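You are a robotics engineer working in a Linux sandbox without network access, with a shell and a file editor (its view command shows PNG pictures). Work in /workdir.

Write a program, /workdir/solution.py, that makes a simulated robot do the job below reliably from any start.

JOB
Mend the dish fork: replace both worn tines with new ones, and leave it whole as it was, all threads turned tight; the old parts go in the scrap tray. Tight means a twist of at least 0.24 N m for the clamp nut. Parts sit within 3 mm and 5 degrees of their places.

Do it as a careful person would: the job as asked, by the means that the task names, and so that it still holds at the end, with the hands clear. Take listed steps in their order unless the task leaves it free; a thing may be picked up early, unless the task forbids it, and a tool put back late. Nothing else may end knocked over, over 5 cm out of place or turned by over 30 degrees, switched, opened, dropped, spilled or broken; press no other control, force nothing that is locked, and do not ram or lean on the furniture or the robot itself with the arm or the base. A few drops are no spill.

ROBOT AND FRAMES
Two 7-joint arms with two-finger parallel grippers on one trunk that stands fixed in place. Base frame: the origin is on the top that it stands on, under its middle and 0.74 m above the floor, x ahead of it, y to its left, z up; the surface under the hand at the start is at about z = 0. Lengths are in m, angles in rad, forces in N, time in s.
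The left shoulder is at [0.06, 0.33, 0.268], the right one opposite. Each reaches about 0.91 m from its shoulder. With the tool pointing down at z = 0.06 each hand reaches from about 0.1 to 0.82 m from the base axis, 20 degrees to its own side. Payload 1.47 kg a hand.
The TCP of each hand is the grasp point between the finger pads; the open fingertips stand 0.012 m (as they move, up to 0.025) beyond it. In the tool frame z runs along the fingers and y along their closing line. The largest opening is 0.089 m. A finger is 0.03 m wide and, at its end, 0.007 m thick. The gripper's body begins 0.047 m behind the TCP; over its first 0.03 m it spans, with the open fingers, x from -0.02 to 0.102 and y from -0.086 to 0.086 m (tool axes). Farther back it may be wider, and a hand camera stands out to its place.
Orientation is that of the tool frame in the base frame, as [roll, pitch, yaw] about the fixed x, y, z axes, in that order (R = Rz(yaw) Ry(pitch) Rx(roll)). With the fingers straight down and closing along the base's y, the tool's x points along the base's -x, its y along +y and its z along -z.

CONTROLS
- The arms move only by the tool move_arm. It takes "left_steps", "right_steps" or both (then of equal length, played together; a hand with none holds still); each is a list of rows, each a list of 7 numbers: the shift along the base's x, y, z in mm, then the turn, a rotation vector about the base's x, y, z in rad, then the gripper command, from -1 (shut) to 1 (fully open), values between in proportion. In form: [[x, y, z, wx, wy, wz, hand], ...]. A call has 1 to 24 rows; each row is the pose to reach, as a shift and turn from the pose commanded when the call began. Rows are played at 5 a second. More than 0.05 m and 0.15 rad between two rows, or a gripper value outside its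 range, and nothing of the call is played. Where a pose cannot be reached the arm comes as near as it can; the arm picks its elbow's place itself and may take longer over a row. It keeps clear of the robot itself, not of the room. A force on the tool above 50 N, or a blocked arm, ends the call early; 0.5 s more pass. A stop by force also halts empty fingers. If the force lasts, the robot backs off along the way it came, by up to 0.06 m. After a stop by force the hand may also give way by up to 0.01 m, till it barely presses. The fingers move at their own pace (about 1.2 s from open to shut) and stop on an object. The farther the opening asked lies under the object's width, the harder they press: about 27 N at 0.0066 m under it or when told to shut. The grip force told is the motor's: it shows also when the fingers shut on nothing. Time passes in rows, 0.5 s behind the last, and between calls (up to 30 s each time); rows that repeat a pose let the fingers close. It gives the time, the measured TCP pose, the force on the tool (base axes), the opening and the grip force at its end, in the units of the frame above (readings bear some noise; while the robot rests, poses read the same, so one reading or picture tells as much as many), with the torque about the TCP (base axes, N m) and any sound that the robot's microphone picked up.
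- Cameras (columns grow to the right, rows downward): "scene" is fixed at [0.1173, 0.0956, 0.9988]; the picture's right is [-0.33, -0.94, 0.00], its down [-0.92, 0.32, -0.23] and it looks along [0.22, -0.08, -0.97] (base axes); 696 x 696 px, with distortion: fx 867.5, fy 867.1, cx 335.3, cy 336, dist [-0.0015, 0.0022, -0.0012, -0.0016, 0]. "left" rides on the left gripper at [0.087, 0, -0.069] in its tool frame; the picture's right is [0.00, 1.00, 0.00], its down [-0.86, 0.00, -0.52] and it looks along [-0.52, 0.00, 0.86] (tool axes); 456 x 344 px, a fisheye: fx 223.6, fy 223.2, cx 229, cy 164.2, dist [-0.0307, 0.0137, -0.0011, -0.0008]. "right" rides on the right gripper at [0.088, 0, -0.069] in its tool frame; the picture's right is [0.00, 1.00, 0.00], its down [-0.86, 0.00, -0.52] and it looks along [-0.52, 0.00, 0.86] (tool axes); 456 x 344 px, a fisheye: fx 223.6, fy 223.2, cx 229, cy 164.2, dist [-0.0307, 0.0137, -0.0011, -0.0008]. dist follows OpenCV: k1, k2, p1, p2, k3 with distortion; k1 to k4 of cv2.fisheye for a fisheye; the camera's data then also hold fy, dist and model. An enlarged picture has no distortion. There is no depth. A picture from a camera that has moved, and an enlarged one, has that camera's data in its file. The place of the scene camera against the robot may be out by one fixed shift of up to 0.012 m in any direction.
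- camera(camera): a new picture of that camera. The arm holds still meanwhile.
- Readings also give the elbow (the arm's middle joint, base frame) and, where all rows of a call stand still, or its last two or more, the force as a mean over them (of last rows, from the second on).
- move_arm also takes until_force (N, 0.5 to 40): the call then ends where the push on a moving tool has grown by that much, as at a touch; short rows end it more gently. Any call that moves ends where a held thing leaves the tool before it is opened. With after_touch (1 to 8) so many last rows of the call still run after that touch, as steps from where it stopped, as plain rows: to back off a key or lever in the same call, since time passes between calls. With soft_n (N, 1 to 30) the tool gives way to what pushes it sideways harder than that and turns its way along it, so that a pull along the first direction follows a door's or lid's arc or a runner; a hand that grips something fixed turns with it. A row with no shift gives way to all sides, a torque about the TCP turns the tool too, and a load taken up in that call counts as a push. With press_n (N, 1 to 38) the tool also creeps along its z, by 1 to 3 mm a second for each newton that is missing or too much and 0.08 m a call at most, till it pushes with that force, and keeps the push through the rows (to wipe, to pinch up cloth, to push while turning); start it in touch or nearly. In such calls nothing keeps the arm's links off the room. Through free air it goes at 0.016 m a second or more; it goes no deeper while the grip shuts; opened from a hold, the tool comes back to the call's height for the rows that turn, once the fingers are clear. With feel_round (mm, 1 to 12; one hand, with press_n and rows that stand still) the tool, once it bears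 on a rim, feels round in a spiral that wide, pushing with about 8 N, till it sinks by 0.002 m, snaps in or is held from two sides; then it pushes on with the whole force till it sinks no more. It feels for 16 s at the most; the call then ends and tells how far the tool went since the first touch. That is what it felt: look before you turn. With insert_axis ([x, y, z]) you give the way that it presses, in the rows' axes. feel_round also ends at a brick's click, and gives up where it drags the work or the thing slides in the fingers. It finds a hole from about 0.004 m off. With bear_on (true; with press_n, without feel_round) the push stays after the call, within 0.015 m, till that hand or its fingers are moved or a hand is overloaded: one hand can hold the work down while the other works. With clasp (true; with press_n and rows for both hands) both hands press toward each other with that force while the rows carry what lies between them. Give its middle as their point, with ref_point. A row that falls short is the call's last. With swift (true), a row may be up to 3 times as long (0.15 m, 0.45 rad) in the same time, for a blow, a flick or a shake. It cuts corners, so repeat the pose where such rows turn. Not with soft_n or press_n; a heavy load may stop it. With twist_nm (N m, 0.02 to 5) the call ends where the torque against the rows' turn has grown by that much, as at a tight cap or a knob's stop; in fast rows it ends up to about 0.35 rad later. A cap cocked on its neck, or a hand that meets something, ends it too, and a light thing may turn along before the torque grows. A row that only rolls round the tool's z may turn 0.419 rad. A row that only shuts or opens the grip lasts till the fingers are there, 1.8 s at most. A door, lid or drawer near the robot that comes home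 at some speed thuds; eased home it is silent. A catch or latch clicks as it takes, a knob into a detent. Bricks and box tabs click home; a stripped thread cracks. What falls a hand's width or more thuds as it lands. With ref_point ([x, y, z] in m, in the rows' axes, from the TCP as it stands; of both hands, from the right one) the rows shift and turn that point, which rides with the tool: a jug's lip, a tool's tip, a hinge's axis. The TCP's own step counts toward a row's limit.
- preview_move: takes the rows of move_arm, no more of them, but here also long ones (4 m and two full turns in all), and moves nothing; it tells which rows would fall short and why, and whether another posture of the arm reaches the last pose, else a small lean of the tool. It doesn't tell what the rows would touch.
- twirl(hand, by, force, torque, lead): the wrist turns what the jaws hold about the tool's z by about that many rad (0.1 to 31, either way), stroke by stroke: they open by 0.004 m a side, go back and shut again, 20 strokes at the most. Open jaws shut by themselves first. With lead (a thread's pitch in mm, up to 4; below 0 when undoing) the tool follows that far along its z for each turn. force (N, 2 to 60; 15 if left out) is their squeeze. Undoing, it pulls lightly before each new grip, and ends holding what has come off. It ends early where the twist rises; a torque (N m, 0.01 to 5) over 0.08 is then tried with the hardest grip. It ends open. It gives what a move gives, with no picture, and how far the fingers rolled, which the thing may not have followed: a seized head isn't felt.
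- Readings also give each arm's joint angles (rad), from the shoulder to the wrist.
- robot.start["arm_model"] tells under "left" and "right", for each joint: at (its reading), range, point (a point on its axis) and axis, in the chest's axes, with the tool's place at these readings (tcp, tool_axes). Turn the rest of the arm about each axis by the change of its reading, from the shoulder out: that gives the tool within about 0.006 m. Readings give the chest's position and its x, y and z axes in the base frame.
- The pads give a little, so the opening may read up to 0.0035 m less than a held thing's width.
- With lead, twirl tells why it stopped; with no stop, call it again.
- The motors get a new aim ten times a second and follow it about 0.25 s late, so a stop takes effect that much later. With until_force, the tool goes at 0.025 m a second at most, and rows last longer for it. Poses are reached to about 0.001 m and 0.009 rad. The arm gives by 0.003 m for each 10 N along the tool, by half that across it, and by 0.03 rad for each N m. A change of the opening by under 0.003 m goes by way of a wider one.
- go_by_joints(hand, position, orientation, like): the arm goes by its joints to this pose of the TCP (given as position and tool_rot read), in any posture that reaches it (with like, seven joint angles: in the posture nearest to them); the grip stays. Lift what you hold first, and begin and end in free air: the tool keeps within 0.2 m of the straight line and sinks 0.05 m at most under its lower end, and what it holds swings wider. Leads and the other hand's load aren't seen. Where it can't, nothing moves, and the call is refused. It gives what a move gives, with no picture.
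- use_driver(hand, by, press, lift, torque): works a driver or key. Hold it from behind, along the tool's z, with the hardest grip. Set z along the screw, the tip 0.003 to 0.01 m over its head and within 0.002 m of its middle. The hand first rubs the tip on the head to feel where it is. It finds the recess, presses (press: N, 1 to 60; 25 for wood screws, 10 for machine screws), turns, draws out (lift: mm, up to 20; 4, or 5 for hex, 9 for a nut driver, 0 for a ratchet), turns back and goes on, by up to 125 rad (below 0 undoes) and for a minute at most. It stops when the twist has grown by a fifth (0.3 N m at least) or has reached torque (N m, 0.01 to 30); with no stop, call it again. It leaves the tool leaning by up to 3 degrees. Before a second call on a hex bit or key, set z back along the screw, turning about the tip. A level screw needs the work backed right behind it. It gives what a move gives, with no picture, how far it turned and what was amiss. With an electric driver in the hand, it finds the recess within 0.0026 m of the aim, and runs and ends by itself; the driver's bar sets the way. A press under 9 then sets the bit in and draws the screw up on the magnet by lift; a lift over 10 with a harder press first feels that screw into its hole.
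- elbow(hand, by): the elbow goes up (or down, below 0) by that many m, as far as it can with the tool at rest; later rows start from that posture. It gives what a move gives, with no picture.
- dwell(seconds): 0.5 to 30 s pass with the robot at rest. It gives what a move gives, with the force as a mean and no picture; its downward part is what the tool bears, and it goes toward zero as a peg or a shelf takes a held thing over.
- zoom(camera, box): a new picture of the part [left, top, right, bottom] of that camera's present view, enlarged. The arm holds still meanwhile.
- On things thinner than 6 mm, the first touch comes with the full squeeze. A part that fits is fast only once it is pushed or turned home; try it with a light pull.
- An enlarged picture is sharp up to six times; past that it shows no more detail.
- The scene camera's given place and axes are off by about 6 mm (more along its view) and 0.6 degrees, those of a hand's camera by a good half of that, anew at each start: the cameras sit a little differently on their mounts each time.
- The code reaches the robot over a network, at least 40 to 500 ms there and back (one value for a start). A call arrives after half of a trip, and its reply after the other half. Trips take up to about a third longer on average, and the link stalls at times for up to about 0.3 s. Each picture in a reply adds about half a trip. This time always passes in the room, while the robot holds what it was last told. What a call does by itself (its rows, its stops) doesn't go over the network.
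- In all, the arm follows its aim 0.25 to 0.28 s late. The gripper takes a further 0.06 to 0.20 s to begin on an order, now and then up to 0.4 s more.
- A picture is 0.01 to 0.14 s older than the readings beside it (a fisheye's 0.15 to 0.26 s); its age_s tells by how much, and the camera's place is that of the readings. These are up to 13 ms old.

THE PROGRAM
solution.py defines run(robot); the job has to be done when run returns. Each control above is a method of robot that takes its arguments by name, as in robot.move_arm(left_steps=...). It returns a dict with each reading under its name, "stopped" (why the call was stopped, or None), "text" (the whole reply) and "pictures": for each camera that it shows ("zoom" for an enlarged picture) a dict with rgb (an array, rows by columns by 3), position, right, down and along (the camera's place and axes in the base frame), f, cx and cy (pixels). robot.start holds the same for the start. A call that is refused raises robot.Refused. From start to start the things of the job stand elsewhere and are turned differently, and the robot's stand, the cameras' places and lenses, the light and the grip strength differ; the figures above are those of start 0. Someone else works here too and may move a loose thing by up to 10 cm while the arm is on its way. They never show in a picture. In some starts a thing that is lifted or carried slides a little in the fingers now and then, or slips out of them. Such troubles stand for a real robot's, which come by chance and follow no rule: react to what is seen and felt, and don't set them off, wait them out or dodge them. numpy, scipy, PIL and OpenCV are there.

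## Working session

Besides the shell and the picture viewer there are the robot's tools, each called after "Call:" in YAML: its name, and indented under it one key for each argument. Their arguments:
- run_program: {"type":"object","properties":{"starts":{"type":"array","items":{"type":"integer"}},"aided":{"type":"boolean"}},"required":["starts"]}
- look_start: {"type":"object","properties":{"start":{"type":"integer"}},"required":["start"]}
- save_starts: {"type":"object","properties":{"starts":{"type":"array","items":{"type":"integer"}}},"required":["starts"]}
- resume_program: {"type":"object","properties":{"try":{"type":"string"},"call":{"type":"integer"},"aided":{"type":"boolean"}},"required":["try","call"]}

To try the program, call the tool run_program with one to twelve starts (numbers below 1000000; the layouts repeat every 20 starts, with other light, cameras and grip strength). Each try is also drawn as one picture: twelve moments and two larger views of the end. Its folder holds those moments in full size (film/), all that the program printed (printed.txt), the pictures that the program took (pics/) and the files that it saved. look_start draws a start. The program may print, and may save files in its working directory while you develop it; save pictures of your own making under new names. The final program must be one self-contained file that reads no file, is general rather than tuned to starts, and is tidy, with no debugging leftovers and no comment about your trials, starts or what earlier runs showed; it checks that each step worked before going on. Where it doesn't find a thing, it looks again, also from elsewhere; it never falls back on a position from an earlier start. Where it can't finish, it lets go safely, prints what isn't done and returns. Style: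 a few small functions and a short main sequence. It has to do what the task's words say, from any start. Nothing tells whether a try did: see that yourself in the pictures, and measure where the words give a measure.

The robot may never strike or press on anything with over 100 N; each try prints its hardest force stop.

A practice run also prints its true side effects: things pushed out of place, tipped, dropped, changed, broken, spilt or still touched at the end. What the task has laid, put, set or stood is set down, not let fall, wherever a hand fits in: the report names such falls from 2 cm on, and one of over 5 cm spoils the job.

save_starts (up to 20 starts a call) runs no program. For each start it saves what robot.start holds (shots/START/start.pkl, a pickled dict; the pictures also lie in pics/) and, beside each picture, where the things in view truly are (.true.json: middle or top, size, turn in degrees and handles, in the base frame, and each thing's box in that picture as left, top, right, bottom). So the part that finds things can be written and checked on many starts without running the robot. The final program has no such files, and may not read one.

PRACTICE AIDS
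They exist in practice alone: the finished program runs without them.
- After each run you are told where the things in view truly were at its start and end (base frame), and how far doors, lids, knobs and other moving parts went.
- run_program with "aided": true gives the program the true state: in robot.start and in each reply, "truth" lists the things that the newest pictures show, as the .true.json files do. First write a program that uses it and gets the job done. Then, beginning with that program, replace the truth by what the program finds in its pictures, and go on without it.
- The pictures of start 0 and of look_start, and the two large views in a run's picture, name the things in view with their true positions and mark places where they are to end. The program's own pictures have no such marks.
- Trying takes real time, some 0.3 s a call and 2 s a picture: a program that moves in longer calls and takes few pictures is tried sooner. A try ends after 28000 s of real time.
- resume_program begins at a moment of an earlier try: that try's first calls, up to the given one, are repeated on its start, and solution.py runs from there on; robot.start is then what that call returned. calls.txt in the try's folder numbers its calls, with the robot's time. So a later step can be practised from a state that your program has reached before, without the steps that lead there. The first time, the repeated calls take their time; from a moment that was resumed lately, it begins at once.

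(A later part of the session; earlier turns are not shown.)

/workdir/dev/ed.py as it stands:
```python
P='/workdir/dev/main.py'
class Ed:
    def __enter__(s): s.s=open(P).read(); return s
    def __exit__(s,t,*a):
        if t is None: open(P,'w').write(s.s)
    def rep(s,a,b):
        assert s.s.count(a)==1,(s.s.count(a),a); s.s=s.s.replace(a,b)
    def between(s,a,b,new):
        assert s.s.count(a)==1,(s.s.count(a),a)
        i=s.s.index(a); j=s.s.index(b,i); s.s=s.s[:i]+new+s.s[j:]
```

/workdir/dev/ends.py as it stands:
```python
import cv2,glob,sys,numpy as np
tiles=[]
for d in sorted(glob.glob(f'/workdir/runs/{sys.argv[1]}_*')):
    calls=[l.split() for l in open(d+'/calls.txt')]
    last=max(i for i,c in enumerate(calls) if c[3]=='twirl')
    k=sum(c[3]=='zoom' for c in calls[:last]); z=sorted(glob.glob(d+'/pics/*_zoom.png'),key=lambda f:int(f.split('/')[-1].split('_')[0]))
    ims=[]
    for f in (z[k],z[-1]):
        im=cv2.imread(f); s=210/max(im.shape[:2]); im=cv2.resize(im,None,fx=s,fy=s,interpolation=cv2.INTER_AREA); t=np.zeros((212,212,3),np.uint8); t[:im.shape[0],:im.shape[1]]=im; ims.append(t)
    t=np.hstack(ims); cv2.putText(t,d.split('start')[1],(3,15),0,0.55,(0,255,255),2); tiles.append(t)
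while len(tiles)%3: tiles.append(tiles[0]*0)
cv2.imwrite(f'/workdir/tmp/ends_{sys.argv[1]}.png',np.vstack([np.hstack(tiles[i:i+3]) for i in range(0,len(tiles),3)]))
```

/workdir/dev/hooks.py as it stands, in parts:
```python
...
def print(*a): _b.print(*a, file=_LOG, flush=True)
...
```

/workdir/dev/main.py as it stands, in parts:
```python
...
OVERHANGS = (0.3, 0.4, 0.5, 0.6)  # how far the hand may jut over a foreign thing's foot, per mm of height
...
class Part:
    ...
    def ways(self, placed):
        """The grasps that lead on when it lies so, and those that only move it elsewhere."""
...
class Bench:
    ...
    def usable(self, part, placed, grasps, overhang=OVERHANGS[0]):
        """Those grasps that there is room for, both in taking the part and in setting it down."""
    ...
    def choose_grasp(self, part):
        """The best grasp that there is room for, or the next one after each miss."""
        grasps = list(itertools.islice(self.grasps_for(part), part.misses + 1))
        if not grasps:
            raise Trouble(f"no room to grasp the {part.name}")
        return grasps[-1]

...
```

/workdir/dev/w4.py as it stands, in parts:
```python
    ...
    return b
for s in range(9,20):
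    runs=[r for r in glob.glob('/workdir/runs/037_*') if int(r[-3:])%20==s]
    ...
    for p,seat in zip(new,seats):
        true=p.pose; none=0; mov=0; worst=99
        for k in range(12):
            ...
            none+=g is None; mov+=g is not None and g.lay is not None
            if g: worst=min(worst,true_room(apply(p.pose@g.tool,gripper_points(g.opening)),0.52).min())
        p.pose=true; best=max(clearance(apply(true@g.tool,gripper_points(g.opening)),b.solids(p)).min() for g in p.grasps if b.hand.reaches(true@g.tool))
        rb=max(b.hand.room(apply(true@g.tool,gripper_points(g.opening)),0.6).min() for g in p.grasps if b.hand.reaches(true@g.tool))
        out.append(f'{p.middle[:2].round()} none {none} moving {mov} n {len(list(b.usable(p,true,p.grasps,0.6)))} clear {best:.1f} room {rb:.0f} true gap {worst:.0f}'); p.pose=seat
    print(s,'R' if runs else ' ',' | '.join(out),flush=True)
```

```bash
cd /workdir/dev; cat > w5.py <<'E'
from ed import Ed
with Ed() as e:
    e.rep("OVERHANGS = (0.3, 0.4, 0.5, 0.6)  #", "OVERHANGS = (0.3, 0.5, 0.6)   #")
    e.between("    def grasps_for(self, part, placed=None):", "    def choose_grasp(self, part):", '''\
    def grasps_for(self, part, placed=None):
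        """The usable grasps of each kind, those first that keep well away from foreign things."""
        placed = part.pose if placed is None else placed
        for way in part.ways(placed):
            for overhang in OVERHANGS:
                for grasp in self.usable(part, placed, way, overhang):
                    way = [other for other in way if other is not grasp]
                    yield grasp

''')
E
python w5.py; sed -i "s/^for s in range(9,20):/for s in range(20):/; s/none=0; mov=0; worst=99/none=0; mov=0; worst=99; gs=set()/; s/            if g: worst=/            if g: gs.add((int(g.opening),round(g.tool[0,3]),round(float(g.tool[2,3]-fingertip(20)),1))); worst=/; s/true gap {worst:.0f}'/gap {worst:.0f} {sorted(gs)}'/" w4.py; python w4.py | sed 's/none 0 moving 0 //g'
```

```text
0   [381.  48.] n 27 clear 22.3 room 122 gap 99 [(33, 70, 1.5)] | [437.  18.] n 27 clear 53.4 room 62 gap 50 [(33, 70, 1.5)]
1   [381.  10.] n 17 clear 21.9 room 129 gap 94 [(33, 70, 1.5)] | [463.   4.] n 27 clear 72.5 room 28 gap 20 [(33, 70, 1.5)]
2 R [294. 126.] n 27 clear 35.3 room 197 gap 99 [(33, 70, 1.5)] | [469.  73.] n 27 clear 78.6 room 34 gap 18 [(33, 70, 1.5)]
3 R [369.  33.] n 8 clear 8.6 room 98 gap 80 [(33, 70, 1.5), (33, 150, 1.5)] | [434.  57.] n 27 clear 55.9 room 30 gap 17 [(33, 70, 1.5)]
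4   [376. 225.] n 26 clear 15.7 room 114 gap 99 [(33, 70, 1.5)] | [449.  39.] n 27 clear 42.7 room 43 gap 31 [(33, 70, 1.5)]
5 R [397. 176.] n 27 clear 28.2 room 90 gap 69 [(33, 70, 1.5)] | [458. 253.] n 27 clear 72.3 room 26 gap 13 [(27, 70, 1.5), (33, 56, 1.5), (33, 70, 1.5)]
6 R [367.  22.] n 6 clear 3.9 room 142 gap 99 [(27, 56, 1.5), (27, 70, 1.5)] | [458.  48.] n 27 clear 84.9 room 54 gap 35 [(33, 70, 1.5)]
7   [161.  37.] n 12 clear 41.6 room 330 gap 99 [(33, 70, 1.5)] | [446. 153.] n 27 clear 68.9 room 48 gap 39 [(33, 70, 1.5)]
8   [375. 275.] n 26 clear 9.1 room 103 gap 91 [(33, 70, 1.5)] | [429. 317.] n 27 clear 50.6 room 50 gap 40 [(33, 70, 1.5)]
9   [290. 201.] n 24 clear 33.1 room 247 gap 99 [(33, 70, 1.5)] | [159.  61.] n 27 clear 61.2 room 335 gap 99 [(33, 70, 1.5)]
10 R [424.  31.] n 27 clear 55.1 room 70 gap 35 [(33, 70, 1.5)] | [136.  47.] n 27 clear 76.3 room 77 gap 99 [(33, 70, 1.5)]
11 R [397. -31.] n 27 clear 26.1 room 90 gap 73 [(33, 70, 1.5)] | [465.  24.] n 27 clear 75.3 room 18 gap 4 [(33, 84, 1.5), (33, 98, 1.5), (33, 108, 1.5)]
12   [374.   5.] n 25 clear 7.3 room 105 gap 93 [(33, 70, 1.5), (33, 84, 1.5)] | [448. -16.] n 27 clear 60.8 room 29 gap 21 [(33, 70, 1.5)]
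13 R [382. 179.] n 27 clear 25.2 room 110 gap 99 [(33, 70, 1.5)] | [463. 115.] n 27 clear 72.1 room 34 gap 14 [(33, 70, 1.5), (33, 84, 1.5), (33, 98, 1.5)]
14 R [419. 138.] n 27 clear 37.6 room 110 gap 54 [(33, 70, 1.5)] | [108. 140.] n 9 clear 65.8 room 62 gap 99 [(33, 122, 1.5)]
15   [409.  46.] n 27 clear 17.7 room 61 gap 51 [(33, 70, 1.5)] | [460.  20.] n 24 clear 70.8 room 9 gap -0 [(27, 122, 7.0), (27, 136, 7.0), (27, 150, 7.0), (33, 84, 1.5)]
16 R [376. 162.] n 25 clear 8.9 room 110 gap 81 [(33, 70, 1.5)] | [465. 152.] n 24 clear 71.4 room 14 gap 0 [(27, 136, 1.5), (27, 150, 1.5), (33, 150, 1.5)]
17   [403. 301.] n 27 clear 34.5 room 86 gap 77 [(33, 70, 1.5)] | [479. 335.] n 18 clear 88.5 room 11 gap 6 [(27, 56, 1.5), (27, 56, 7.0), (27, 70, 7.0)]
18   [382. -83.] n 26 clear 9.4 room 120 gap 99 [(33, 70, 1.5), (33, 84, 1.5)] | [446.  16.] n 27 clear 60.6 room 52 gap 43 [(33, 70, 1.5)]
19 R [384.  66.] n 27 clear 23.4 room 98 gap 79 [(33, 70, 1.5)] | [460.  39.] n 27 clear 62.5 room 14 gap 1 [(33, 70, 1.5), (33, 84, 1.5), (33, 98, 1.5)]
```

```bash
cd /workdir; cp dev/main.py solution.py; cp dev/main.py dev/final_v10.py; awk 'length>120' solution.py | wc -l; python -c "import solution; print('ok')"; rm -rf __pycache__; diff dev/final_v9.py solution.py
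```

```text
0
ok
32a33
> OVERHANGS = (0.3, 0.5, 0.6)   # how far the hand may jut over a foreign thing's foot, per mm of height
422c423
<         inner, around = beyond < 0, (beyond > 1.5) & (beyond < 12)
---
>         inner, around = beyond < 0, (beyond > 1.5) & (beyond < 8 + size[1] / 5)
985c986
<         self.hand.room = lambda places: 0.3 * places[:, 2] + map_coordinates(
---
>         self.hand.room = lambda places, overhang=OVERHANGS[0]: overhang * places[:, 2] + map_coordinates(
1030c1031
<     def room_for(self, tool, opening, part):
---
>     def room_for(self, tool, opening, part, overhang=OVERHANGS[0]):
1033c1034
<         return (self.hand.reaches(tool) and points[:, 2].min() > 0.5 and self.hand.room(points).min() > 2
---
>         return (self.hand.reaches(tool) and points[:, 2].min() > 0.5 and self.hand.room(points, overhang).min() > 2
1037c1038
<     def usable(self, part, placed, grasps):
---
>     def usable(self, part, placed, grasps, overhang=OVERHANGS[0]):
1042,1043c1043,1044
<             after = None if grasp.lay is None else apply(grasp.lay @ grasp.tool, gripper_points(grasp.width))
<             if (after is None or after[:, 2].min() > 0.5) and self.room_for(placed @ grasp.tool, grasp.opening, part):
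---
>             if ((grasp.lay is None or apply(grasp.lay @ grasp.tool, gripper_points(grasp.width))[:, 2].min() > 0.5)
>                     and self.room_for(placed @ grasp.tool, grasp.opening, part, overhang)):
1046a1048
>         """The usable grasps of each kind, those first that keep well away from foreign things."""
1048c1050,1054
<         return (grasp for way in part.ways(placed) for grasp in self.usable(part, placed, way))
---
>         for way in part.ways(placed):
>             for overhang in OVERHANGS:
>                 for grasp in self.usable(part, placed, way, overhang):
>                     way = [other for other in way if other is not grasp]
>                     yield grasp
```

Call:
run_program:
  starts: [803,805,806,811,813,814,815,816,817,819]

```text
start 803: the program ran to its end; ended at 720 s after 245 calls; force stops 0; side effects: none; picture: runs/038_start803/film.png
truly, at the start (base frame, m): new tine middle [0.369, 0.033, 0.009], turned -88.0 degrees; new tine middle [0.434, 0.057, 0.009], turned -89.0 degrees; fork hood middle [0.296, -0.1, 0.065], turned -90.0 degrees; worn tine middle [0.27, -0.011, 0.053], turned -90.0 degrees; worn tine middle [0.322, -0.011, 0.053], turned -90.0 degrees; scrap tray top [0.327, 0.318, 0.004], turned -77.0 degrees; leaflet middle [0.588, -0.07, 0.133], turned -90.0 degrees; scrap tray middle [0.327, 0.318, 0.015], turned -77.0 degrees; stop pin middle [0.361, -0.45, 0.011], turned 90.0 degrees; stop pin middle [0.416, -0.45, 0.011], turned 90.0 degrees
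truly, at the end (base frame, m): new tine middle [0.269, -0.011, 0.053], turned -89.0 degrees; new tine middle [0.321, -0.01, 0.053], turned -90.0 degrees; fork hood middle [0.296, -0.1, 0.065], turned -90.0 degrees; worn tine middle [0.322, 0.34, 0.013], turned 13.0 degrees; worn tine middle [0.33, 0.298, 0.013], turned 13.0 degrees; scrap tray top [0.327, 0.318, 0.004], turned -77.0 degrees; leaflet middle [0.588, -0.07, 0.133], turned -90.0 degrees

start 805: the program ran to its end; ended at 753 s after 245 calls; force stops 0; side effects: none; picture: runs/038_start805/film.png
truly, at the start (base frame, m): new tine middle [0.397, 0.176, 0.009], turned -88.0 degrees; new tine middle [0.458, 0.253, 0.009], turned 95.0 degrees; fork hood middle [0.296, 0.1, 0.065], turned -90.0 degrees; worn tine middle [0.27, 0.189, 0.053], turned -90.0 degrees; worn tine middle [0.322, 0.189, 0.053], turned -90.0 degrees; scrap tray top [0.263, 0.464, 0.004], turned -77.0 degrees; leaflet middle [0.604, 0.143, 0.133], turned -91.0 degrees; scrap tray middle [0.263, 0.464, 0.015], turned -77.0 degrees; yellow lane button middle [0.271, 0.754, 0.024], turned -90.0 degrees; red lane button middle [0.221, 0.754, 0.024], turned -90.0 degrees; blue lane button middle [0.321, 0.806, 0.024], turned -90.0 degrees
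truly, at the end (base frame, m): new tine middle [0.271, 0.189, 0.053], turned -90.0 degrees; new tine middle [0.323, 0.188, 0.053], turned -90.0 degrees; fork hood middle [0.296, 0.1, 0.065], turned -90.0 degrees; worn tine middle [0.267, 0.443, 0.013], turned 13.0 degrees; worn tine middle [0.256, 0.485, 0.013], turned 13.0 degrees; scrap tray top [0.263, 0.464, 0.004], turned -77.0 degrees; leaflet middle [0.604, 0.143, 0.133], turned -91.0 degrees

start 806: the program ran to its end; ended at 760 s after 261 calls; force stops 0; side effects: none; picture: runs/038_start806/film.png
truly, at the start (base frame, m): new tine middle [0.367, 0.022, 0.009], turned -82.0 degrees; new tine middle [0.458, 0.048, 0.009], turned 109.0 degrees; fork hood middle [0.296, -0.1, 0.065], turned -90.0 degrees; worn tine middle [0.27, -0.011, 0.053], turned -90.0 degrees; worn tine middle [0.322, -0.011, 0.053], turned -90.0 degrees; scrap tray top [0.333, 0.254, 0.004], turned -97.0 degrees; scrap tray middle [0.333, 0.254, 0.015], turned -97.0 degrees; leaflet middle [0.625, -0.03, 0.133], turned -90.0 degrees
truly, at the end (base frame, m): new tine middle [0.27, -0.012, 0.053], turned -90.0 degrees; new tine middle [0.322, -0.012, 0.053], turned -90.0 degrees; fork hood middle [0.296, -0.1, 0.065], turned -90.0 degrees; worn tine middle [0.334, 0.276, 0.013], turned -7.0 degrees; worn tine middle [0.329, 0.232, 0.013], turned -7.0 degrees; scrap tray top [0.333, 0.254, 0.004], turned -97.0 degrees; leaflet middle [0.625, -0.03, 0.133], turned -90.0 degrees

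start 811: the program ran to its end; ended at 753 s after 271 calls; force stops 0; side effects: none; picture: runs/038_start811/film.png
truly, at the start (base frame, m): new tine middle [0.397, -0.031, 0.009], turned 101.0 degrees; new tine middle [0.465, 0.024, 0.009], turned -86.0 degrees; fork hood middle [0.296, -0.1, 0.065], turned -90.0 degrees; worn tine middle [0.27, -0.011, 0.053], turned -90.0 degrees; worn tine middle [0.322, -0.011, 0.053], turned -90.0 degrees; scrap tray top [0.448, 0.256, 0.004], turned -90.0 degrees; leaflet middle [0.605, -0.1, 0.133], turned -90.0 degrees; scrap tray middle [0.448, 0.256, 0.015], turned -90.0 degrees; stop pin middle [0.416, -0.45, 0.011], turned 90.0 degrees; stop pin middle [0.361, -0.45, 0.011], turned 90.0 degrees; yellow lane button middle [0.271, 0.554, 0.024], turned -90.0 degrees
truly, at the end (base frame, m): new tine middle [0.27, -0.011, 0.053], turned -90.0 degrees; new tine middle [0.321, -0.011, 0.053], turned -90.0 degrees; fork hood middle [0.296, -0.1, 0.065], turned -90.0 degrees; worn tine middle [0.447, 0.278, 0.013], turned 0.0 degrees; worn tine middle [0.447, 0.233, 0.013], turned 0.0 degrees; scrap tray top [0.448, 0.256, 0.004], turned -90.0 degrees; leaflet middle [0.605, -0.1, 0.133], turned -90.0 degrees

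start 813: the program ran to its end; ended at 883 s after 283 calls; force stops 0; side effects: none; picture: runs/038_start813/film.png
truly, at the start (base frame, m): new tine middle [0.382, 0.179, 0.009], turned 104.0 degrees; new tine middle [0.463, 0.115, 0.009], turned -85.0 degrees; fork hood middle [0.296, 0.0, 0.065], turned -90.0 degrees; worn tine middle [0.27, 0.089, 0.053], turned -90.0 degrees; worn tine middle [0.322, 0.089, 0.053], turned -90.0 degrees; scrap tray top [0.367, 0.411, 0.004], turned -74.0 degrees; leaflet middle [0.615, 0.077, 0.133], turned -90.0 degrees; scrap tray middle [0.367, 0.411, 0.015], turned -74.0 degrees; yellow lane button middle [0.271, 0.654, 0.024], turned -90.0 degrees; blue lane button middle [0.321, 0.706, 0.024], turned -90.0 degrees; white lane button middle [0.271, 0.706, 0.024], turned -90.0 degrees; red lane button middle [0.221, 0.654, 0.024], turned -90.0 degrees; button holder middle [0.246, 0.68, 0.012], turned -90.0 degrees; orange lane button middle [0.221, 0.706, 0.024], turned -90.0 degrees
truly, at the end (base frame, m): new tine middle [0.27, 0.088, 0.053], turned -90.0 degrees; new tine middle [0.321, 0.09, 0.053], turned -90.0 degrees; fork hood middle [0.296, 0.0, 0.065], turned -90.0 degrees; worn tine middle [0.359, 0.431, 0.013], turned 16.0 degrees; worn tine middle [0.371, 0.389, 0.013], turned 16.0 degrees; scrap tray top [0.367, 0.411, 0.004], turned -74.0 degrees; leaflet middle [0.615, 0.077, 0.133], turned -90.0 degrees
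Trying again, as the worn tine has left the fingers.

start 814: the program ran to its end; ended at 830 s after 273 calls; force stops 0; side effects: none; picture: runs/038_start814/film.png
truly, at the start (base frame, m): new tine middle [0.108, 0.139, 0.009], turned 113.0 degrees; new tine middle [0.419, 0.138, 0.009], turned -59.0 degrees; fork hood middle [0.296, 0.1, 0.065], turned -90.0 degrees; worn tine middle [0.27, 0.189, 0.053], turned -90.0 degrees; worn tine middle [0.322, 0.189, 0.053], turned -90.0 degrees; scrap tray top [0.341, 0.515, 0.004], turned -106.0 degrees; leaflet middle [0.617, 0.177, 0.133], turned -90.0 degrees; scrap tray middle [0.341, 0.515, 0.015], turned -106.0 degrees; stop pin middle [0.361, -0.25, 0.011], turned 90.0 degrees; stop pin middle [0.416, -0.25, 0.011], turned 90.0 degrees
truly, at the end (base frame, m): new tine middle [0.27, 0.188, 0.053], turned -90.0 degrees; new tine middle [0.322, 0.189, 0.053], turned -90.0 degrees; fork hood middle [0.296, 0.1, 0.065], turned -90.0 degrees; worn tine middle [0.333, 0.495, 0.013], turned -16.0 degrees; worn tine middle [0.347, 0.537, 0.013], turned -16.0 degrees; scrap tray top [0.341, 0.515, 0.004], turned -106.0 degrees; leaflet middle [0.617, 0.177, 0.133], turned -90.0 degrees
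Trying again, as the new tine has left the fingers.
Trying again, as the fingers missed the clamp plate.

start 815: the program ran to its end; ended at 737 s after 244 calls; force stops 0; side effects: none; picture: runs/038_start815/film.png
truly, at the start (base frame, m): new tine middle [0.409, 0.046, 0.009], turned 93.0 degrees; new tine middle [0.46, 0.02, 0.009], turned -89.0 degrees; fork hood middle [0.296, -0.1, 0.065], turned -90.0 degrees; worn tine middle [0.27, -0.011, 0.053], turned -90.0 degrees; worn tine middle [0.322, -0.011, 0.053], turned -90.0 degrees; scrap tray top [0.414, 0.301, 0.004], turned -103.0 degrees; leaflet middle [0.594, -0.112, 0.133], turned -91.0 degrees; scrap tray middle [0.414, 0.301, 0.015], turned -103.0 degrees
truly, at the end (base frame, m): new tine middle [0.27, -0.011, 0.053], turned -90.0 degrees; new tine middle [0.322, -0.011, 0.053], turned -90.0 degrees; fork hood middle [0.296, -0.1, 0.065], turned -90.0 degrees; worn tine middle [0.409, 0.279, 0.013], turned -13.0 degrees; worn tine middle [0.417, 0.323, 0.013], turned -13.0 degrees; scrap tray top [0.414, 0.301, 0.004], turned -103.0 degrees; leaflet middle [0.594, -0.112, 0.133], turned -91.0 degrees
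Trying again, as the new tine has left the fingers.

start 816: the program ran to its end; ended at 776 s after 271 calls; force stops 0; side effects: none; picture: runs/038_start816/film.png
truly, at the start (base frame, m): new tine middle [0.376, 0.162, 0.009], turned -84.0 degrees; new tine middle [0.465, 0.152, 0.009], turned -86.0 degrees; fork hood middle [0.296, 0.1, 0.065], turned -90.0 degrees; worn tine middle [0.27, 0.189, 0.053], turned -90.0 degrees; worn tine middle [0.322, 0.189, 0.053], turned -90.0 degrees; scrap tray top [0.264, 0.487, 0.004], turned -75.0 degrees; scrap tray middle [0.264, 0.487, 0.015], turned -75.0 degrees; leaflet middle [0.597, 0.152, 0.133], turned -91.0 degrees
truly, at the end (base frame, m): new tine middle [0.271, 0.189, 0.054], turned -90.0 degrees; new tine middle [0.321, 0.19, 0.053], turned -90.0 degrees; fork hood middle [0.296, 0.1, 0.065], turned -90.0 degrees; worn tine middle [0.271, 0.465, 0.013], turned 16.0 degrees; worn tine middle [0.256, 0.509, 0.013], turned 15.0 degrees; scrap tray top [0.264, 0.487, 0.004], turned -75.0 degrees; leaflet middle [0.597, 0.152, 0.133], turned -91.0 degrees

start 817: the program ran to its end; ended at 802 s after 239 calls; force stops 0; side effects: none; picture: runs/038_start817/film.png
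truly, at the start (base frame, m): new tine middle [0.403, 0.301, 0.009], turned 93.0 degrees; new tine middle [0.479, 0.335, 0.009], turned 95.0 degrees; fork hood middle [0.296, 0.2, 0.065], turned -90.0 degrees; worn tine middle [0.27, 0.289, 0.053], turned -90.0 degrees; worn tine middle [0.322, 0.289, 0.053], turned -90.0 degrees; scrap tray top [0.237, 0.507, 0.004], turned -91.0 degrees; stop pin middle [0.416, -0.15, 0.011], turned 90.0 degrees; leaflet middle [0.616, 0.29, 0.133], turned -91.0 degrees; stop pin middle [0.361, -0.15, 0.011], turned 90.0 degrees; scrap tray middle [0.237, 0.507, 0.015], turned -91.0 degrees; thumb nut middle [0.416, -0.21, 0.009], turned 90.0 degrees; thumb nut middle [0.356, -0.21, 0.009], turned 90.0 degrees; tag reader middle [0.356, -0.275, 0.008], turned -86.0 degrees; stop bar middle [0.441, -0.3, 0.006], turned -2.0 degrees; number tag middle [0.271, -0.26, 0.024], turned 0.0 degrees; tag holder middle [0.271, -0.26, 0.01], turned -90.0 degrees
truly, at the end (base frame, m): new tine middle [0.27, 0.289, 0.053], turned -90.0 degrees; new tine middle [0.323, 0.289, 0.053], turned -90.0 degrees; fork hood middle [0.296, 0.2, 0.065], turned -90.0 degrees; worn tine middle [0.236, 0.484, 0.013], turned -1.0 degrees; worn tine middle [0.236, 0.53, 0.013], turned 0.0 degrees; scrap tray top [0.237, 0.507, 0.004], turned -91.0 degrees; leaflet middle [0.616, 0.29, 0.133], turned -91.0 degrees; scrap tray middle [0.237, 0.507, 0.015], turned -91.0 degrees

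start 819: the program ran to its end; ended at 839 s after 283 calls; force stops 0; side effects: none; picture: runs/038_start819/film.png
truly, at the start (base frame, m): new tine middle [0.384, 0.066, 0.009], turned 109.0 degrees; new tine middle [0.46, 0.039, 0.009], turned -88.0 degrees; fork hood middle [0.296, -0.1, 0.065], turned -90.0 degrees; worn tine middle [0.27, -0.011, 0.053], turned -90.0 degrees; worn tine middle [0.322, -0.011, 0.053], turned -90.0 degrees; scrap tray top [0.331, 0.311, 0.004], turned -83.0 degrees; leaflet middle [0.603, -0.047, 0.133], turned -87.0 degrees; scrap tray middle [0.331, 0.311, 0.015], turned -83.0 degrees
truly, at the end (base frame, m): new tine middle [0.27, -0.012, 0.053], turned -90.0 degrees; new tine middle [0.322, -0.011, 0.053], turned -90.0 degrees; fork hood middle [0.296, -0.1, 0.065], turned -90.0 degrees; worn tine middle [0.329, 0.333, 0.013], turned 7.0 degrees; worn tine middle [0.333, 0.29, 0.013], turned 7.0 degrees; scrap tray top [0.331, 0.311, 0.004], turned -83.0 degrees; leaflet middle [0.603, -0.047, 0.133], turned -87.0 degrees
Trying again, as the new tine has left the fingers.
Trying again, as the new tine has left the fingers.
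```

```bash
cd /workdir; python dev/ends.py 038; for d in runs/038_*; do echo "== $d: $(cat $d/printed.txt | tr '\n' ' ')"; grep twirl $d/calls.txt | tail -2; done; ls runs/038_start816
```

```text
== runs/038_start803: 
220 647.5 s twirl
221 681.9 s twirl
== runs/038_start805: 
222 682.4 s twirl
223 717.9 s twirl
== runs/038_start806: 
231 681.0 s twirl
232 715.7 s twirl
== runs/038_start811: 
245 681.4 s twirl
246 716.6 s twirl
== runs/038_start813: Trying again, as the worn tine has left the fingers. 
255 799.2 s twirl
256 835.4 s twirl
== runs/038_start814: Trying again, as the new tine has left the fingers. Trying again, as the fingers missed the clamp plate. 
249 755.8 s twirl
250 791.5 s twirl
== runs/038_start815: Trying again, as the new tine has left the fingers. 
221 668.0 s twirl
222 703.2 s twirl
== runs/038_start816: 
245 699.4 s twirl
246 735.6 s twirl
== runs/038_start817: 
217 727.2 s twirl
218 762.9 s twirl
== runs/038_start819: Trying again, as the new tine has left the fingers. Trying again, as the new tine has left the fingers. 
261 768.7 s twirl
262 803.8 s twirl
calls.txt
film
film.png
pics
printed.txt
solution.py
```

View /workdir/tmp/ends_038.png

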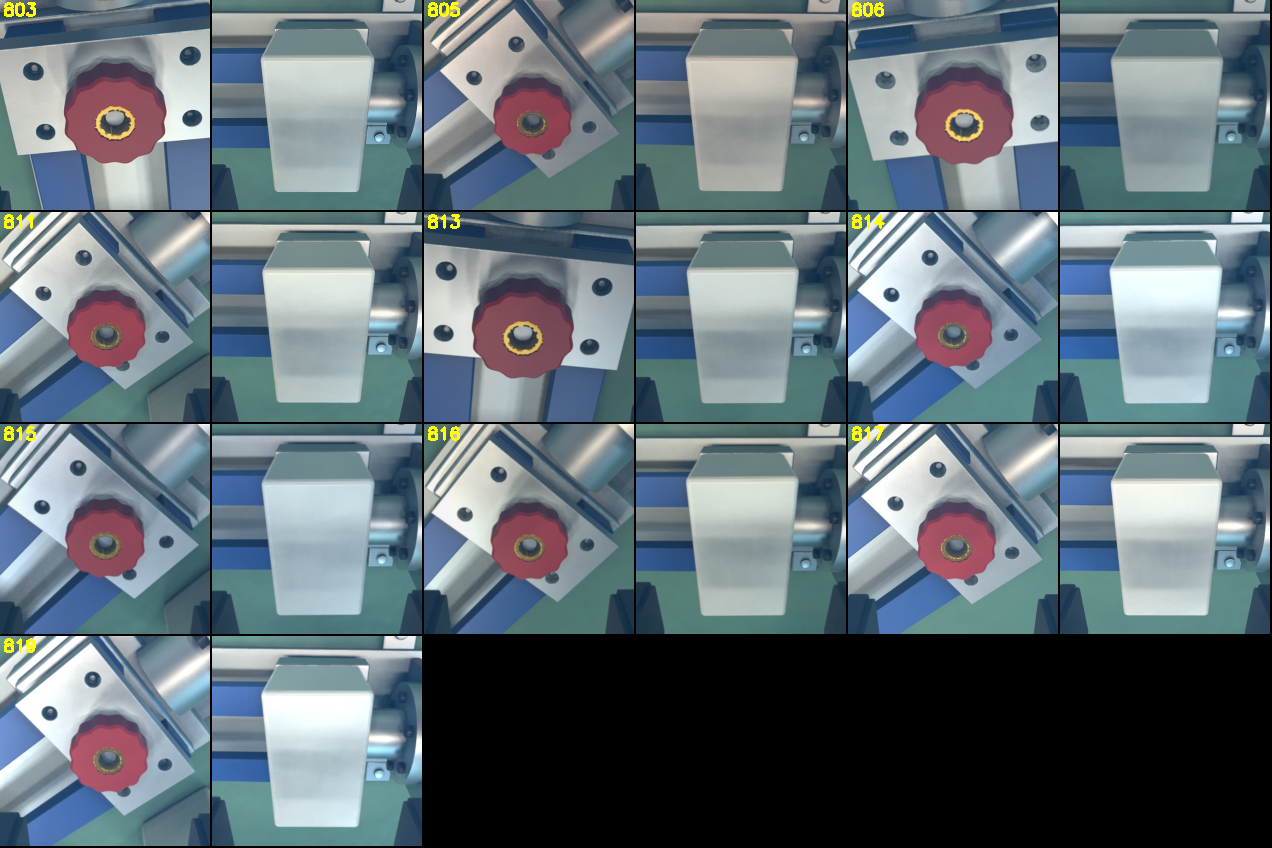

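Call:
run_program:
  starts: [800,801,802,804,807,808,809,810,812,818]

```text
start 800: the program ran to its end; ended at 814 s after 298 calls; force stops 0; side effects: none; picture: runs/039_start800/film.png
truly, at the start (base frame, m): new tine middle [0.381, 0.048, 0.009], turned -82.0 degrees; new tine middle [0.437, 0.018, 0.009], turned 87.0 degrees; fork hood middle [0.296, -0.1, 0.065], turned -90.0 degrees; worn tine middle [0.27, -0.011, 0.053], turned -90.0 degrees; worn tine middle [0.322, -0.011, 0.053], turned -90.0 degrees; scrap tray top [0.356, 0.259, 0.004], turned -86.0 degrees; scrap tray middle [0.356, 0.259, 0.015], turned -86.0 degrees; leaflet middle [0.625, -0.03, 0.133], turned -90.0 degrees; stop pin middle [0.416, -0.45, 0.011], turned 90.0 degrees; stop pin middle [0.361, -0.45, 0.011], turned 90.0 degrees; thumb nut middle [0.416, -0.51, 0.009], turned 90.0 degrees
truly, at the end (base frame, m): new tine middle [0.27, -0.012, 0.053], turned -90.0 degrees; new tine middle [0.323, -0.01, 0.053], turned -90.0 degrees; fork hood middle [0.296, -0.1, 0.065], turned -90.0 degrees; worn tine middle [0.351, 0.281, 0.013], turned 4.0 degrees; worn tine middle [0.357, 0.238, 0.013], turned 4.0 degrees; scrap tray top [0.356, 0.259, 0.004], turned -86.0 degrees; leaflet middle [0.625, -0.03, 0.133], turned -90.0 degrees
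Trying again, as the clamp plate has left the fingers.
Trying again, as the new tine has left the fingers.

start 801: the program ran to its end; ended at 792 s after 263 calls; force stops 0; side effects: none; picture: runs/039_start801/film.png
truly, at the start (base frame, m): new tine middle [0.381, 0.01, 0.009], turned -70.0 degrees; new tine middle [0.463, 0.004, 0.009], turned -91.0 degrees; fork hood middle [0.296, -0.1, 0.065], turned -90.0 degrees; worn tine middle [0.27, -0.011, 0.053], turned -90.0 degrees; worn tine middle [0.322, -0.011, 0.053], turned -90.0 degrees; scrap tray top [0.303, 0.266, 0.004], turned -103.0 degrees; leaflet middle [0.619, 0.011, 0.133], turned -90.0 degrees; scrap tray middle [0.303, 0.266, 0.015], turned -103.0 degrees; stop pin middle [0.416, -0.45, 0.011], turned 90.0 degrees; stop pin middle [0.361, -0.45, 0.011], turned 90.0 degrees; thumb nut middle [0.416, -0.51, 0.009], turned 90.0 degrees; thumb nut middle [0.356, -0.51, 0.009], turned 90.0 degrees
truly, at the end (base frame, m): new tine middle [0.27, -0.01, 0.053], turned -90.0 degrees; new tine middle [0.322, -0.01, 0.053], turned -90.0 degrees; fork hood middle [0.296, -0.1, 0.065], turned -90.0 degrees; worn tine middle [0.308, 0.287, 0.013], turned -13.0 degrees; worn tine middle [0.297, 0.245, 0.013], turned -13.0 degrees; scrap tray top [0.303, 0.266, 0.004], turned -103.0 degrees; leaflet middle [0.619, 0.011, 0.133], turned -90.0 degrees
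Trying again, as the new tine has left the fingers.

start 802: the program ran to its end; ended at 859 s after 274 calls; force stops 0; side effects: none; picture: runs/039_start802/film.png
truly, at the start (base frame, m): new tine middle [0.294, 0.126, 0.009], turned -15.0 degrees; new tine middle [0.469, 0.073, 0.009], turned 100.0 degrees; fork hood middle [0.296, -0.1, 0.065], turned -90.0 degrees; worn tine middle [0.27, -0.011, 0.053], turned -90.0 degrees; worn tine middle [0.322, -0.011, 0.053], turned -90.0 degrees; scrap tray top [0.402, 0.289, 0.004], turned -83.0 degrees; leaflet middle [0.623, -0.05, 0.133], turned -90.0 degrees; scrap tray middle [0.402, 0.289, 0.015], turned -83.0 degrees
truly, at the end (base frame, m): new tine middle [0.27, -0.011, 0.053], turned -90.0 degrees; new tine middle [0.322, -0.011, 0.053], turned -90.0 degrees; fork hood middle [0.296, -0.1, 0.065], turned -90.0 degrees; worn tine middle [0.399, 0.31, 0.013], turned 7.0 degrees; worn tine middle [0.405, 0.267, 0.013], turned 7.0 degrees; scrap tray top [0.402, 0.289, 0.004], turned -83.0 degrees; leaflet middle [0.623, -0.05, 0.133], turned -90.0 degrees
Trying again, as the fingers met something on the way to the new tine.

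start 804: the program ran to its end; ended at 797 s after 255 calls; force stops 0; side effects: none; picture: runs/039_start804/film.png
truly, at the start (base frame, m): new tine middle [0.376, 0.225, 0.009], turned -97.0 degrees; new tine middle [0.449, 0.039, 0.009], turned -86.0 degrees; fork hood middle [0.296, 0.1, 0.065], turned -90.0 degrees; worn tine middle [0.27, 0.189, 0.053], turned -90.0 degrees; worn tine middle [0.322, 0.189, 0.053], turned -90.0 degrees; scrap tray top [0.253, 0.506, 0.004], turned -71.0 degrees; scrap tray middle [0.253, 0.506, 0.015], turned -71.0 degrees; leaflet middle [0.616, 0.184, 0.133], turned -89.0 degrees
truly, at the end (base frame, m): new tine middle [0.27, 0.189, 0.053], turned -90.0 degrees; new tine middle [0.323, 0.19, 0.053], turned -90.0 degrees; fork hood middle [0.296, 0.1, 0.065], turned -90.0 degrees; worn tine middle [0.255, 0.484, 0.013], turned 19.0 degrees; worn tine middle [0.245, 0.527, 0.013], turned 19.0 degrees; scrap tray top [0.253, 0.506, 0.004], turned -71.0 degrees; leaflet middle [0.616, 0.184, 0.133], turned -89.0 degrees

start 807: the program ran to its end; ended at 931 s after 333 calls; force stops 0; side effects: none; picture: runs/039_start807/film.png
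truly, at the start (base frame, m): new tine middle [0.446, 0.153, 0.009], turned -96.0 degrees; new tine middle [0.161, 0.037, 0.009], turned -75.0 degrees; fork hood middle [0.296, 0.0, 0.065], turned -90.0 degrees; worn tine middle [0.27, 0.089, 0.053], turned -90.0 degrees; worn tine middle [0.322, 0.089, 0.053], turned -90.0 degrees; scrap tray top [0.268, 0.397, 0.004], turned -103.0 degrees; stop pin middle [0.416, -0.35, 0.011], turned 90.0 degrees; stop pin middle [0.361, -0.35, 0.011], turned 90.0 degrees; thumb nut middle [0.416, -0.41, 0.009], turned 90.0 degrees; thumb nut middle [0.356, -0.41, 0.009], turned 90.0 degrees; tag reader middle [0.356, -0.475, 0.008], turned -86.0 degrees; stop bar middle [0.441, -0.5, 0.006], turned -2.0 degrees; scrap tray middle [0.268, 0.397, 0.015], turned -103.0 degrees; number tag middle [0.271, -0.46, 0.024], turned 0.0 degrees; tag holder middle [0.271, -0.46, 0.01], turned -90.0 degrees; yellow lane button middle [0.271, 0.654, 0.024], turned -90.0 degrees
truly, at the end (base frame, m): new tine middle [0.321, 0.089, 0.053], turned -90.0 degrees; new tine middle [0.271, 0.088, 0.053], turned -90.0 degrees; clamp plate middle [0.296, -0.001, 0.062], turned -90.0 degrees; clamp nut middle [0.296, 0.0, 0.075], turned -119.0 degrees; fork hood middle [0.252, -0.148, 0.028], turned -90.0 degrees; worn tine middle [0.261, 0.376, 0.013], turned -13.0 degrees; worn tine middle [0.271, 0.419, 0.013], turned -13.0 degrees; scrap tray top [0.268, 0.397, 0.004], turned -103.0 degrees; stop pin middle [0.361, -0.35, 0.011], turned 90.0 degrees; stop pin middle [0.416, -0.35, 0.011], turned 90.0 degrees; thumb nut middle [0.356, -0.41, 0.009], turned 90.0 degrees; number tag middle [0.271, -0.46, 0.024], turned 0.0 degrees; thumb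 nut middle [0.416, -0.41, 0.009], turned 90.0 degrees; tag holder middle [0.271, -0.46, 0.01], turned -90.0 degrees; tag reader middle [0.356, -0.475, 0.008], turned -86.0 degrees
Trying again, as the hood has left the fingers.
Trying again, as no room to grasp the hood.
Trying again, as no room to grasp the hood.
Trying again, as no room to grasp the hood.
Trying again, as no room to grasp the hood.
Trying again, as no room to grasp the hood.
Trying again, as no room to grasp the hood.
Trying again, as no room to grasp the hood.
Trying again, as no room to grasp the hood.
Stopped: no room to grasp the hood. Not done: fit the hood.

start 808: the program ran to its end; ended at 752 s after 244 calls; force stops 0; side effects: none; picture: runs/039_start808/film.png
truly, at the start (base frame, m): new tine middle [0.375, 0.275, 0.009], turned -91.0 degrees; new tine middle [0.429, 0.317, 0.009], turned -93.0 degrees; fork hood middle [0.296, 0.2, 0.065], turned -90.0 degrees; worn tine middle [0.27, 0.289, 0.053], turned -90.0 degrees; worn tine middle [0.322, 0.289, 0.053], turned -90.0 degrees; scrap tray top [0.246, 0.57, 0.004], turned -58.0 degrees; scrap tray middle [0.246, 0.57, 0.015], turned -58.0 degrees; stop pin middle [0.416, -0.15, 0.011], turned 90.0 degrees; stop pin middle [0.361, -0.15, 0.011], turned 90.0 degrees; leaflet middle [0.603, 0.249, 0.133], turned -94.0 degrees; thumb nut middle [0.416, -0.21, 0.009], turned 90.0 degrees; thumb nut middle [0.356, -0.21, 0.009], turned 90.0 degrees; number tag middle [0.271, -0.26, 0.024], turned 0.0 degrees
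truly, at the end (base frame, m): new tine middle [0.27, 0.288, 0.053], turned -90.0 degrees; new tine middle [0.322, 0.29, 0.053], turned -90.0 degrees; fork hood middle [0.296, 0.2, 0.065], turned -90.0 degrees; worn tine middle [0.257, 0.552, 0.013], turned 32.0 degrees; worn tine middle [0.235, 0.589, 0.013], turned 31.0 degrees; scrap tray top [0.246, 0.57, 0.004], turned -58.0 degrees; leaflet middle [0.603, 0.249, 0.133], turned -94.0 degrees

start 809: the program ran to its end; ended at 746 s after 215 calls; force stops 0; side effects: none; picture: runs/039_start809/film.png
truly, at the start (base frame, m): new tine middle [0.159, 0.061, 0.009], turned -125.0 degrees; new tine middle [0.29, 0.201, 0.009], turned 0.0 degrees; fork hood middle [0.296, -0.05, 0.065], turned -90.0 degrees; worn tine middle [0.27, 0.039, 0.053], turned -90.0 degrees; worn tine middle [0.322, 0.039, 0.053], turned -90.0 degrees; scrap tray top [0.28, 0.351, 0.004], turned -112.0 degrees; scrap tray middle [0.28, 0.351, 0.015], turned -112.0 degrees; stop pin middle [0.416, -0.4, 0.011], turned 90.0 degrees; thumb nut middle [0.416, -0.46, 0.009], turned 90.0 degrees; stop pin middle [0.361, -0.4, 0.011], turned 90.0 degrees; thumb nut middle [0.356, -0.46, 0.009], turned 90.0 degrees; stop bar middle [0.441, -0.55, 0.006], turned -2.0 degrees; tag reader middle [0.356, -0.525, 0.008], turned -86.0 degrees; leaflet middle [0.625, 0.02, 0.133], turned -90.0 degrees; number tag middle [0.271, -0.51, 0.024], turned 0.0 degrees; yellow lane button middle [0.271, 0.604, 0.024], turned -90.0 degrees
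truly, at the end (base frame, m): new tine middle [0.27, 0.038, 0.053], turned -90.0 degrees; new tine middle [0.321, 0.039, 0.053], turned -90.0 degrees; fork hood middle [0.296, -0.05, 0.065], turned -90.0 degrees; worn tine middle [0.272, 0.331, 0.013], turned -22.0 degrees; worn tine middle [0.286, 0.373, 0.013], turned -22.0 degrees; scrap tray top [0.28, 0.351, 0.004], turned -112.0 degrees; leaflet middle [0.625, 0.02, 0.133], turned -90.0 degrees

start 810: the program ran to its end; ended at 748 s after 254 calls; force stops 0; side effects: none; picture: runs/039_start810/film.png
truly, at the start (base frame, m): new tine middle [0.136, 0.047, 0.009], turned 77.0 degrees; new tine middle [0.424, 0.031, 0.009], turned -75.0 degrees; fork hood middle [0.296, -0.1, 0.065], turned -90.0 degrees; worn tine middle [0.27, -0.011, 0.053], turned -90.0 degrees; worn tine middle [0.322, -0.011, 0.053], turned -90.0 degrees; scrap tray top [0.305, 0.257, 0.004], turned -85.0 degrees; leaflet middle [0.603, -0.048, 0.133], turned -89.0 degrees; scrap tray middle [0.305, 0.257, 0.015], turned -85.0 degrees; stop pin middle [0.416, -0.45, 0.011], turned 90.0 degrees; stop pin middle [0.361, -0.45, 0.011], turned 90.0 degrees; thumb nut middle [0.416, -0.51, 0.009], turned 90.0 degrees
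truly, at the end (base frame, m): new tine middle [0.27, -0.011, 0.053], turned -90.0 degrees; new tine middle [0.322, -0.011, 0.053], turned -90.0 degrees; fork hood middle [0.296, -0.1, 0.065], turned -90.0 degrees; worn tine middle [0.299, 0.278, 0.013], turned 5.0 degrees; worn tine middle [0.307, 0.234, 0.013], turned 5.0 degrees; scrap tray top [0.305, 0.257, 0.004], turned -85.0 degrees; leaflet middle [0.603, -0.048, 0.133], turned -89.0 degrees

start 812: the program ran to its end; ended at 898 s after 260 calls; force stops 0; side effects: none; picture: runs/039_start812/film.png
truly, at the start (base frame, m): new tine middle [0.374, 0.005, 0.009], turned -96.0 degrees; new tine middle [0.448, -0.016, 0.009], turned -89.0 degrees; fork hood middle [0.296, -0.1, 0.065], turned -90.0 degrees; worn tine middle [0.27, -0.011, 0.053], turned -90.0 degrees; worn tine middle [0.322, -0.011, 0.053], turned -90.0 degrees; scrap tray top [0.336, 0.217, 0.004], turned -87.0 degrees; scrap tray middle [0.336, 0.217, 0.015], turned -87.0 degrees; leaflet middle [0.606, -0.025, 0.133], turned -86.0 degrees; stop pin middle [0.361, -0.45, 0.011], turned 90.0 degrees; stop pin middle [0.416, -0.45, 0.011], turned 90.0 degrees
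truly, at the end (base frame, m): new tine middle [0.271, -0.012, 0.053], turned -90.0 degrees; new tine middle [0.322, -0.011, 0.053], turned -90.0 degrees; fork hood middle [0.296, -0.1, 0.065], turned -90.0 degrees; worn tine middle [0.332, 0.239, 0.013], turned 3.0 degrees; worn tine middle [0.337, 0.194, 0.013], turned 3.0 degrees; scrap tray top [0.336, 0.217, 0.004], turned -87.0 degrees; leaflet middle [0.606, -0.025, 0.133], turned -86.0 degrees; scrap tray middle [0.336, 0.217, 0.015], turned -87.0 degrees
Trying again, as the hood has left the fingers.

start 818: the program ran to its end; ended at 808 s after 278 calls; force stops 0; side effects: none; picture: runs/039_start818/film.png
truly, at the start (base frame, m): new tine middle [0.382, -0.083, 0.009], turned -83.0 degrees; new tine middle [0.446, 0.016, 0.009], turned 94.0 degrees; fork hood middle [0.296, -0.1, 0.065], turned -90.0 degrees; worn tine middle [0.27, -0.011, 0.053], turned -90.0 degrees; worn tine middle [0.322, -0.011, 0.053], turned -90.0 degrees; scrap tray top [0.427, 0.288, 0.004], turned -90.0 degrees; leaflet middle [0.625, -0.03, 0.133], turned -90.0 degrees; scrap tray middle [0.427, 0.288, 0.015], turned -90.0 degrees; stop pin middle [0.416, -0.45, 0.011], turned 90.0 degrees; stop pin middle [0.361, -0.45, 0.011], turned 90.0 degrees; thumb nut middle [0.416, -0.51, 0.009], turned 90.0 degrees; thumb nut middle [0.356, -0.51, 0.009], turned 90.0 degrees
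truly, at the end (base frame, m): new tine middle [0.27, -0.01, 0.053], turned -90.0 degrees; new tine middle [0.323, -0.012, 0.053], turned -90.0 degrees; fork hood middle [0.296, -0.1, 0.065], turned -90.0 degrees; worn tine middle [0.425, 0.31, 0.013], turned 0.0 degrees; worn tine middle [0.426, 0.266, 0.013], turned 0.0 degrees; scrap tray top [0.427, 0.288, 0.004], turned -90.0 degrees; leaflet middle [0.625, -0.03, 0.133], turned -90.0 degrees
```

View /workdir/runs/039_start807/film.png

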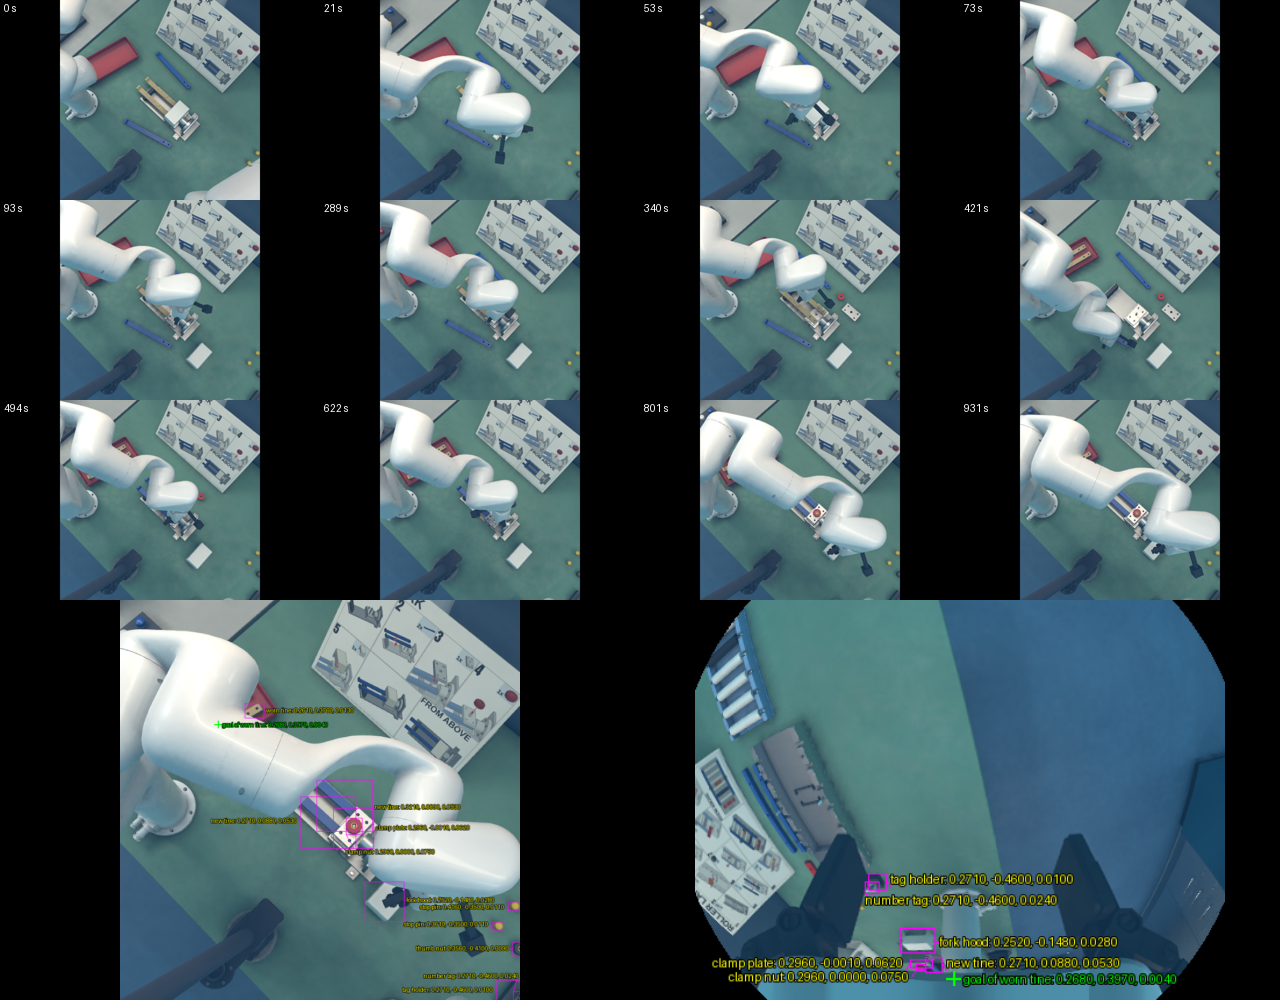

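```bash
cd /workdir; python dev/ends.py 039; awk '$1>=215' runs/039_start807/calls.txt | head -60 | tr '\n' ';'; ls runs/039_start807/pics | tail -110 | grep png | tr '\n' ' '
```

```text
215 528.6 s move_arm;216 529.8 s move_arm;217 529.9 s zoom;218 532.6 s move_arm;219 533.6 s move_arm;220 535.3 s move_arm;221 536.9 s move_arm;222 539.0 s move_arm;223 540.6 s move_arm;224 542.8 s move_arm;225 543.8 s move_arm;226 543.9 s zoom;227 545.8 s move_arm;228 546.8 s move_arm;229 547.8 s move_arm;230 548.7 s move_arm;231 549.7 s move_arm;232 551.0 s move_arm;233 555.5 s move_arm;234 621.9 s twirl;235 684.9 s twirl;236 720.5 s twirl;237 721.5 s move_arm;238 723.2 s move_arm;239 723.3 s zoom;240 725.4 s move_arm;241 726.3 s elbow;242 727.3 s move_arm;243 727.4 s zoom;244 730.1 s move_arm;245 731.1 s move_arm;246 732.6 s move_arm;247 734.2 s move_arm;248 736.4 s move_arm;249 738.0 s move_arm;250 740.1 s move_arm;251 741.9 s move_arm;252 746.9 s move_arm;253 746.9 s zoom;254 750.4 s move_arm;255 750.4 s zoom;256 753.9 s move_arm;257 753.9 s zoom;258 758.6 s move_arm;259 759.4 s elbow;260 759.5 s zoom;261 766.2 s move_arm;262 768.6 s move_arm;263 768.7 s zoom;264 772.1 s move_arm;265 772.1 s zoom;266 775.6 s move_arm;267 775.6 s zoom;268 780.3 s move_arm;269 780.3 s zoom;270 787.4 s move_arm;271 789.6 s move_arm;272 789.7 s zoom;273 793.1 s move_arm;274 793.1 s zoom;136_zoom.png 144_zoom.png 146_zoom.png 155_zoom.png 160_zoom.png 170_zoom.png 182_zoom.png 186_zoom.png 194_zoom.png 200_zoom.png 204_zoom.png 213_zoom.png 232_zoom.png 237_zoom.png 241_zoom.png 245_zoom.png 254_zoom.png 271_zoom.png 275_zoom.png 285_zoom.png 287_zoom.png 289_zoom.png 293_zoom.png 296_zoom.png 298_zoom.png 300_zoom.png 302_zoom.png 305_zoom.png 307_zoom.png 309_zoom.png 312_zoom.png 315_zoom.png 317_zoom.png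 319_zoom.png 321_zoom.png 324_zoom.png 326_zoom.png 328_zoom.png 330_zoom.png 334_zoom.png 336_zoom.png 338_zoom.png 340_zoom.png 343_zoom.png 345_zoom.png 347_zoom.png 349_zoom.png 352_zoom.png 355_zoom.png 357_zoom.png 359_zoom.png 362_zoom.png 364_zoom.png 366_zoom.png 368_zoom.png 
```

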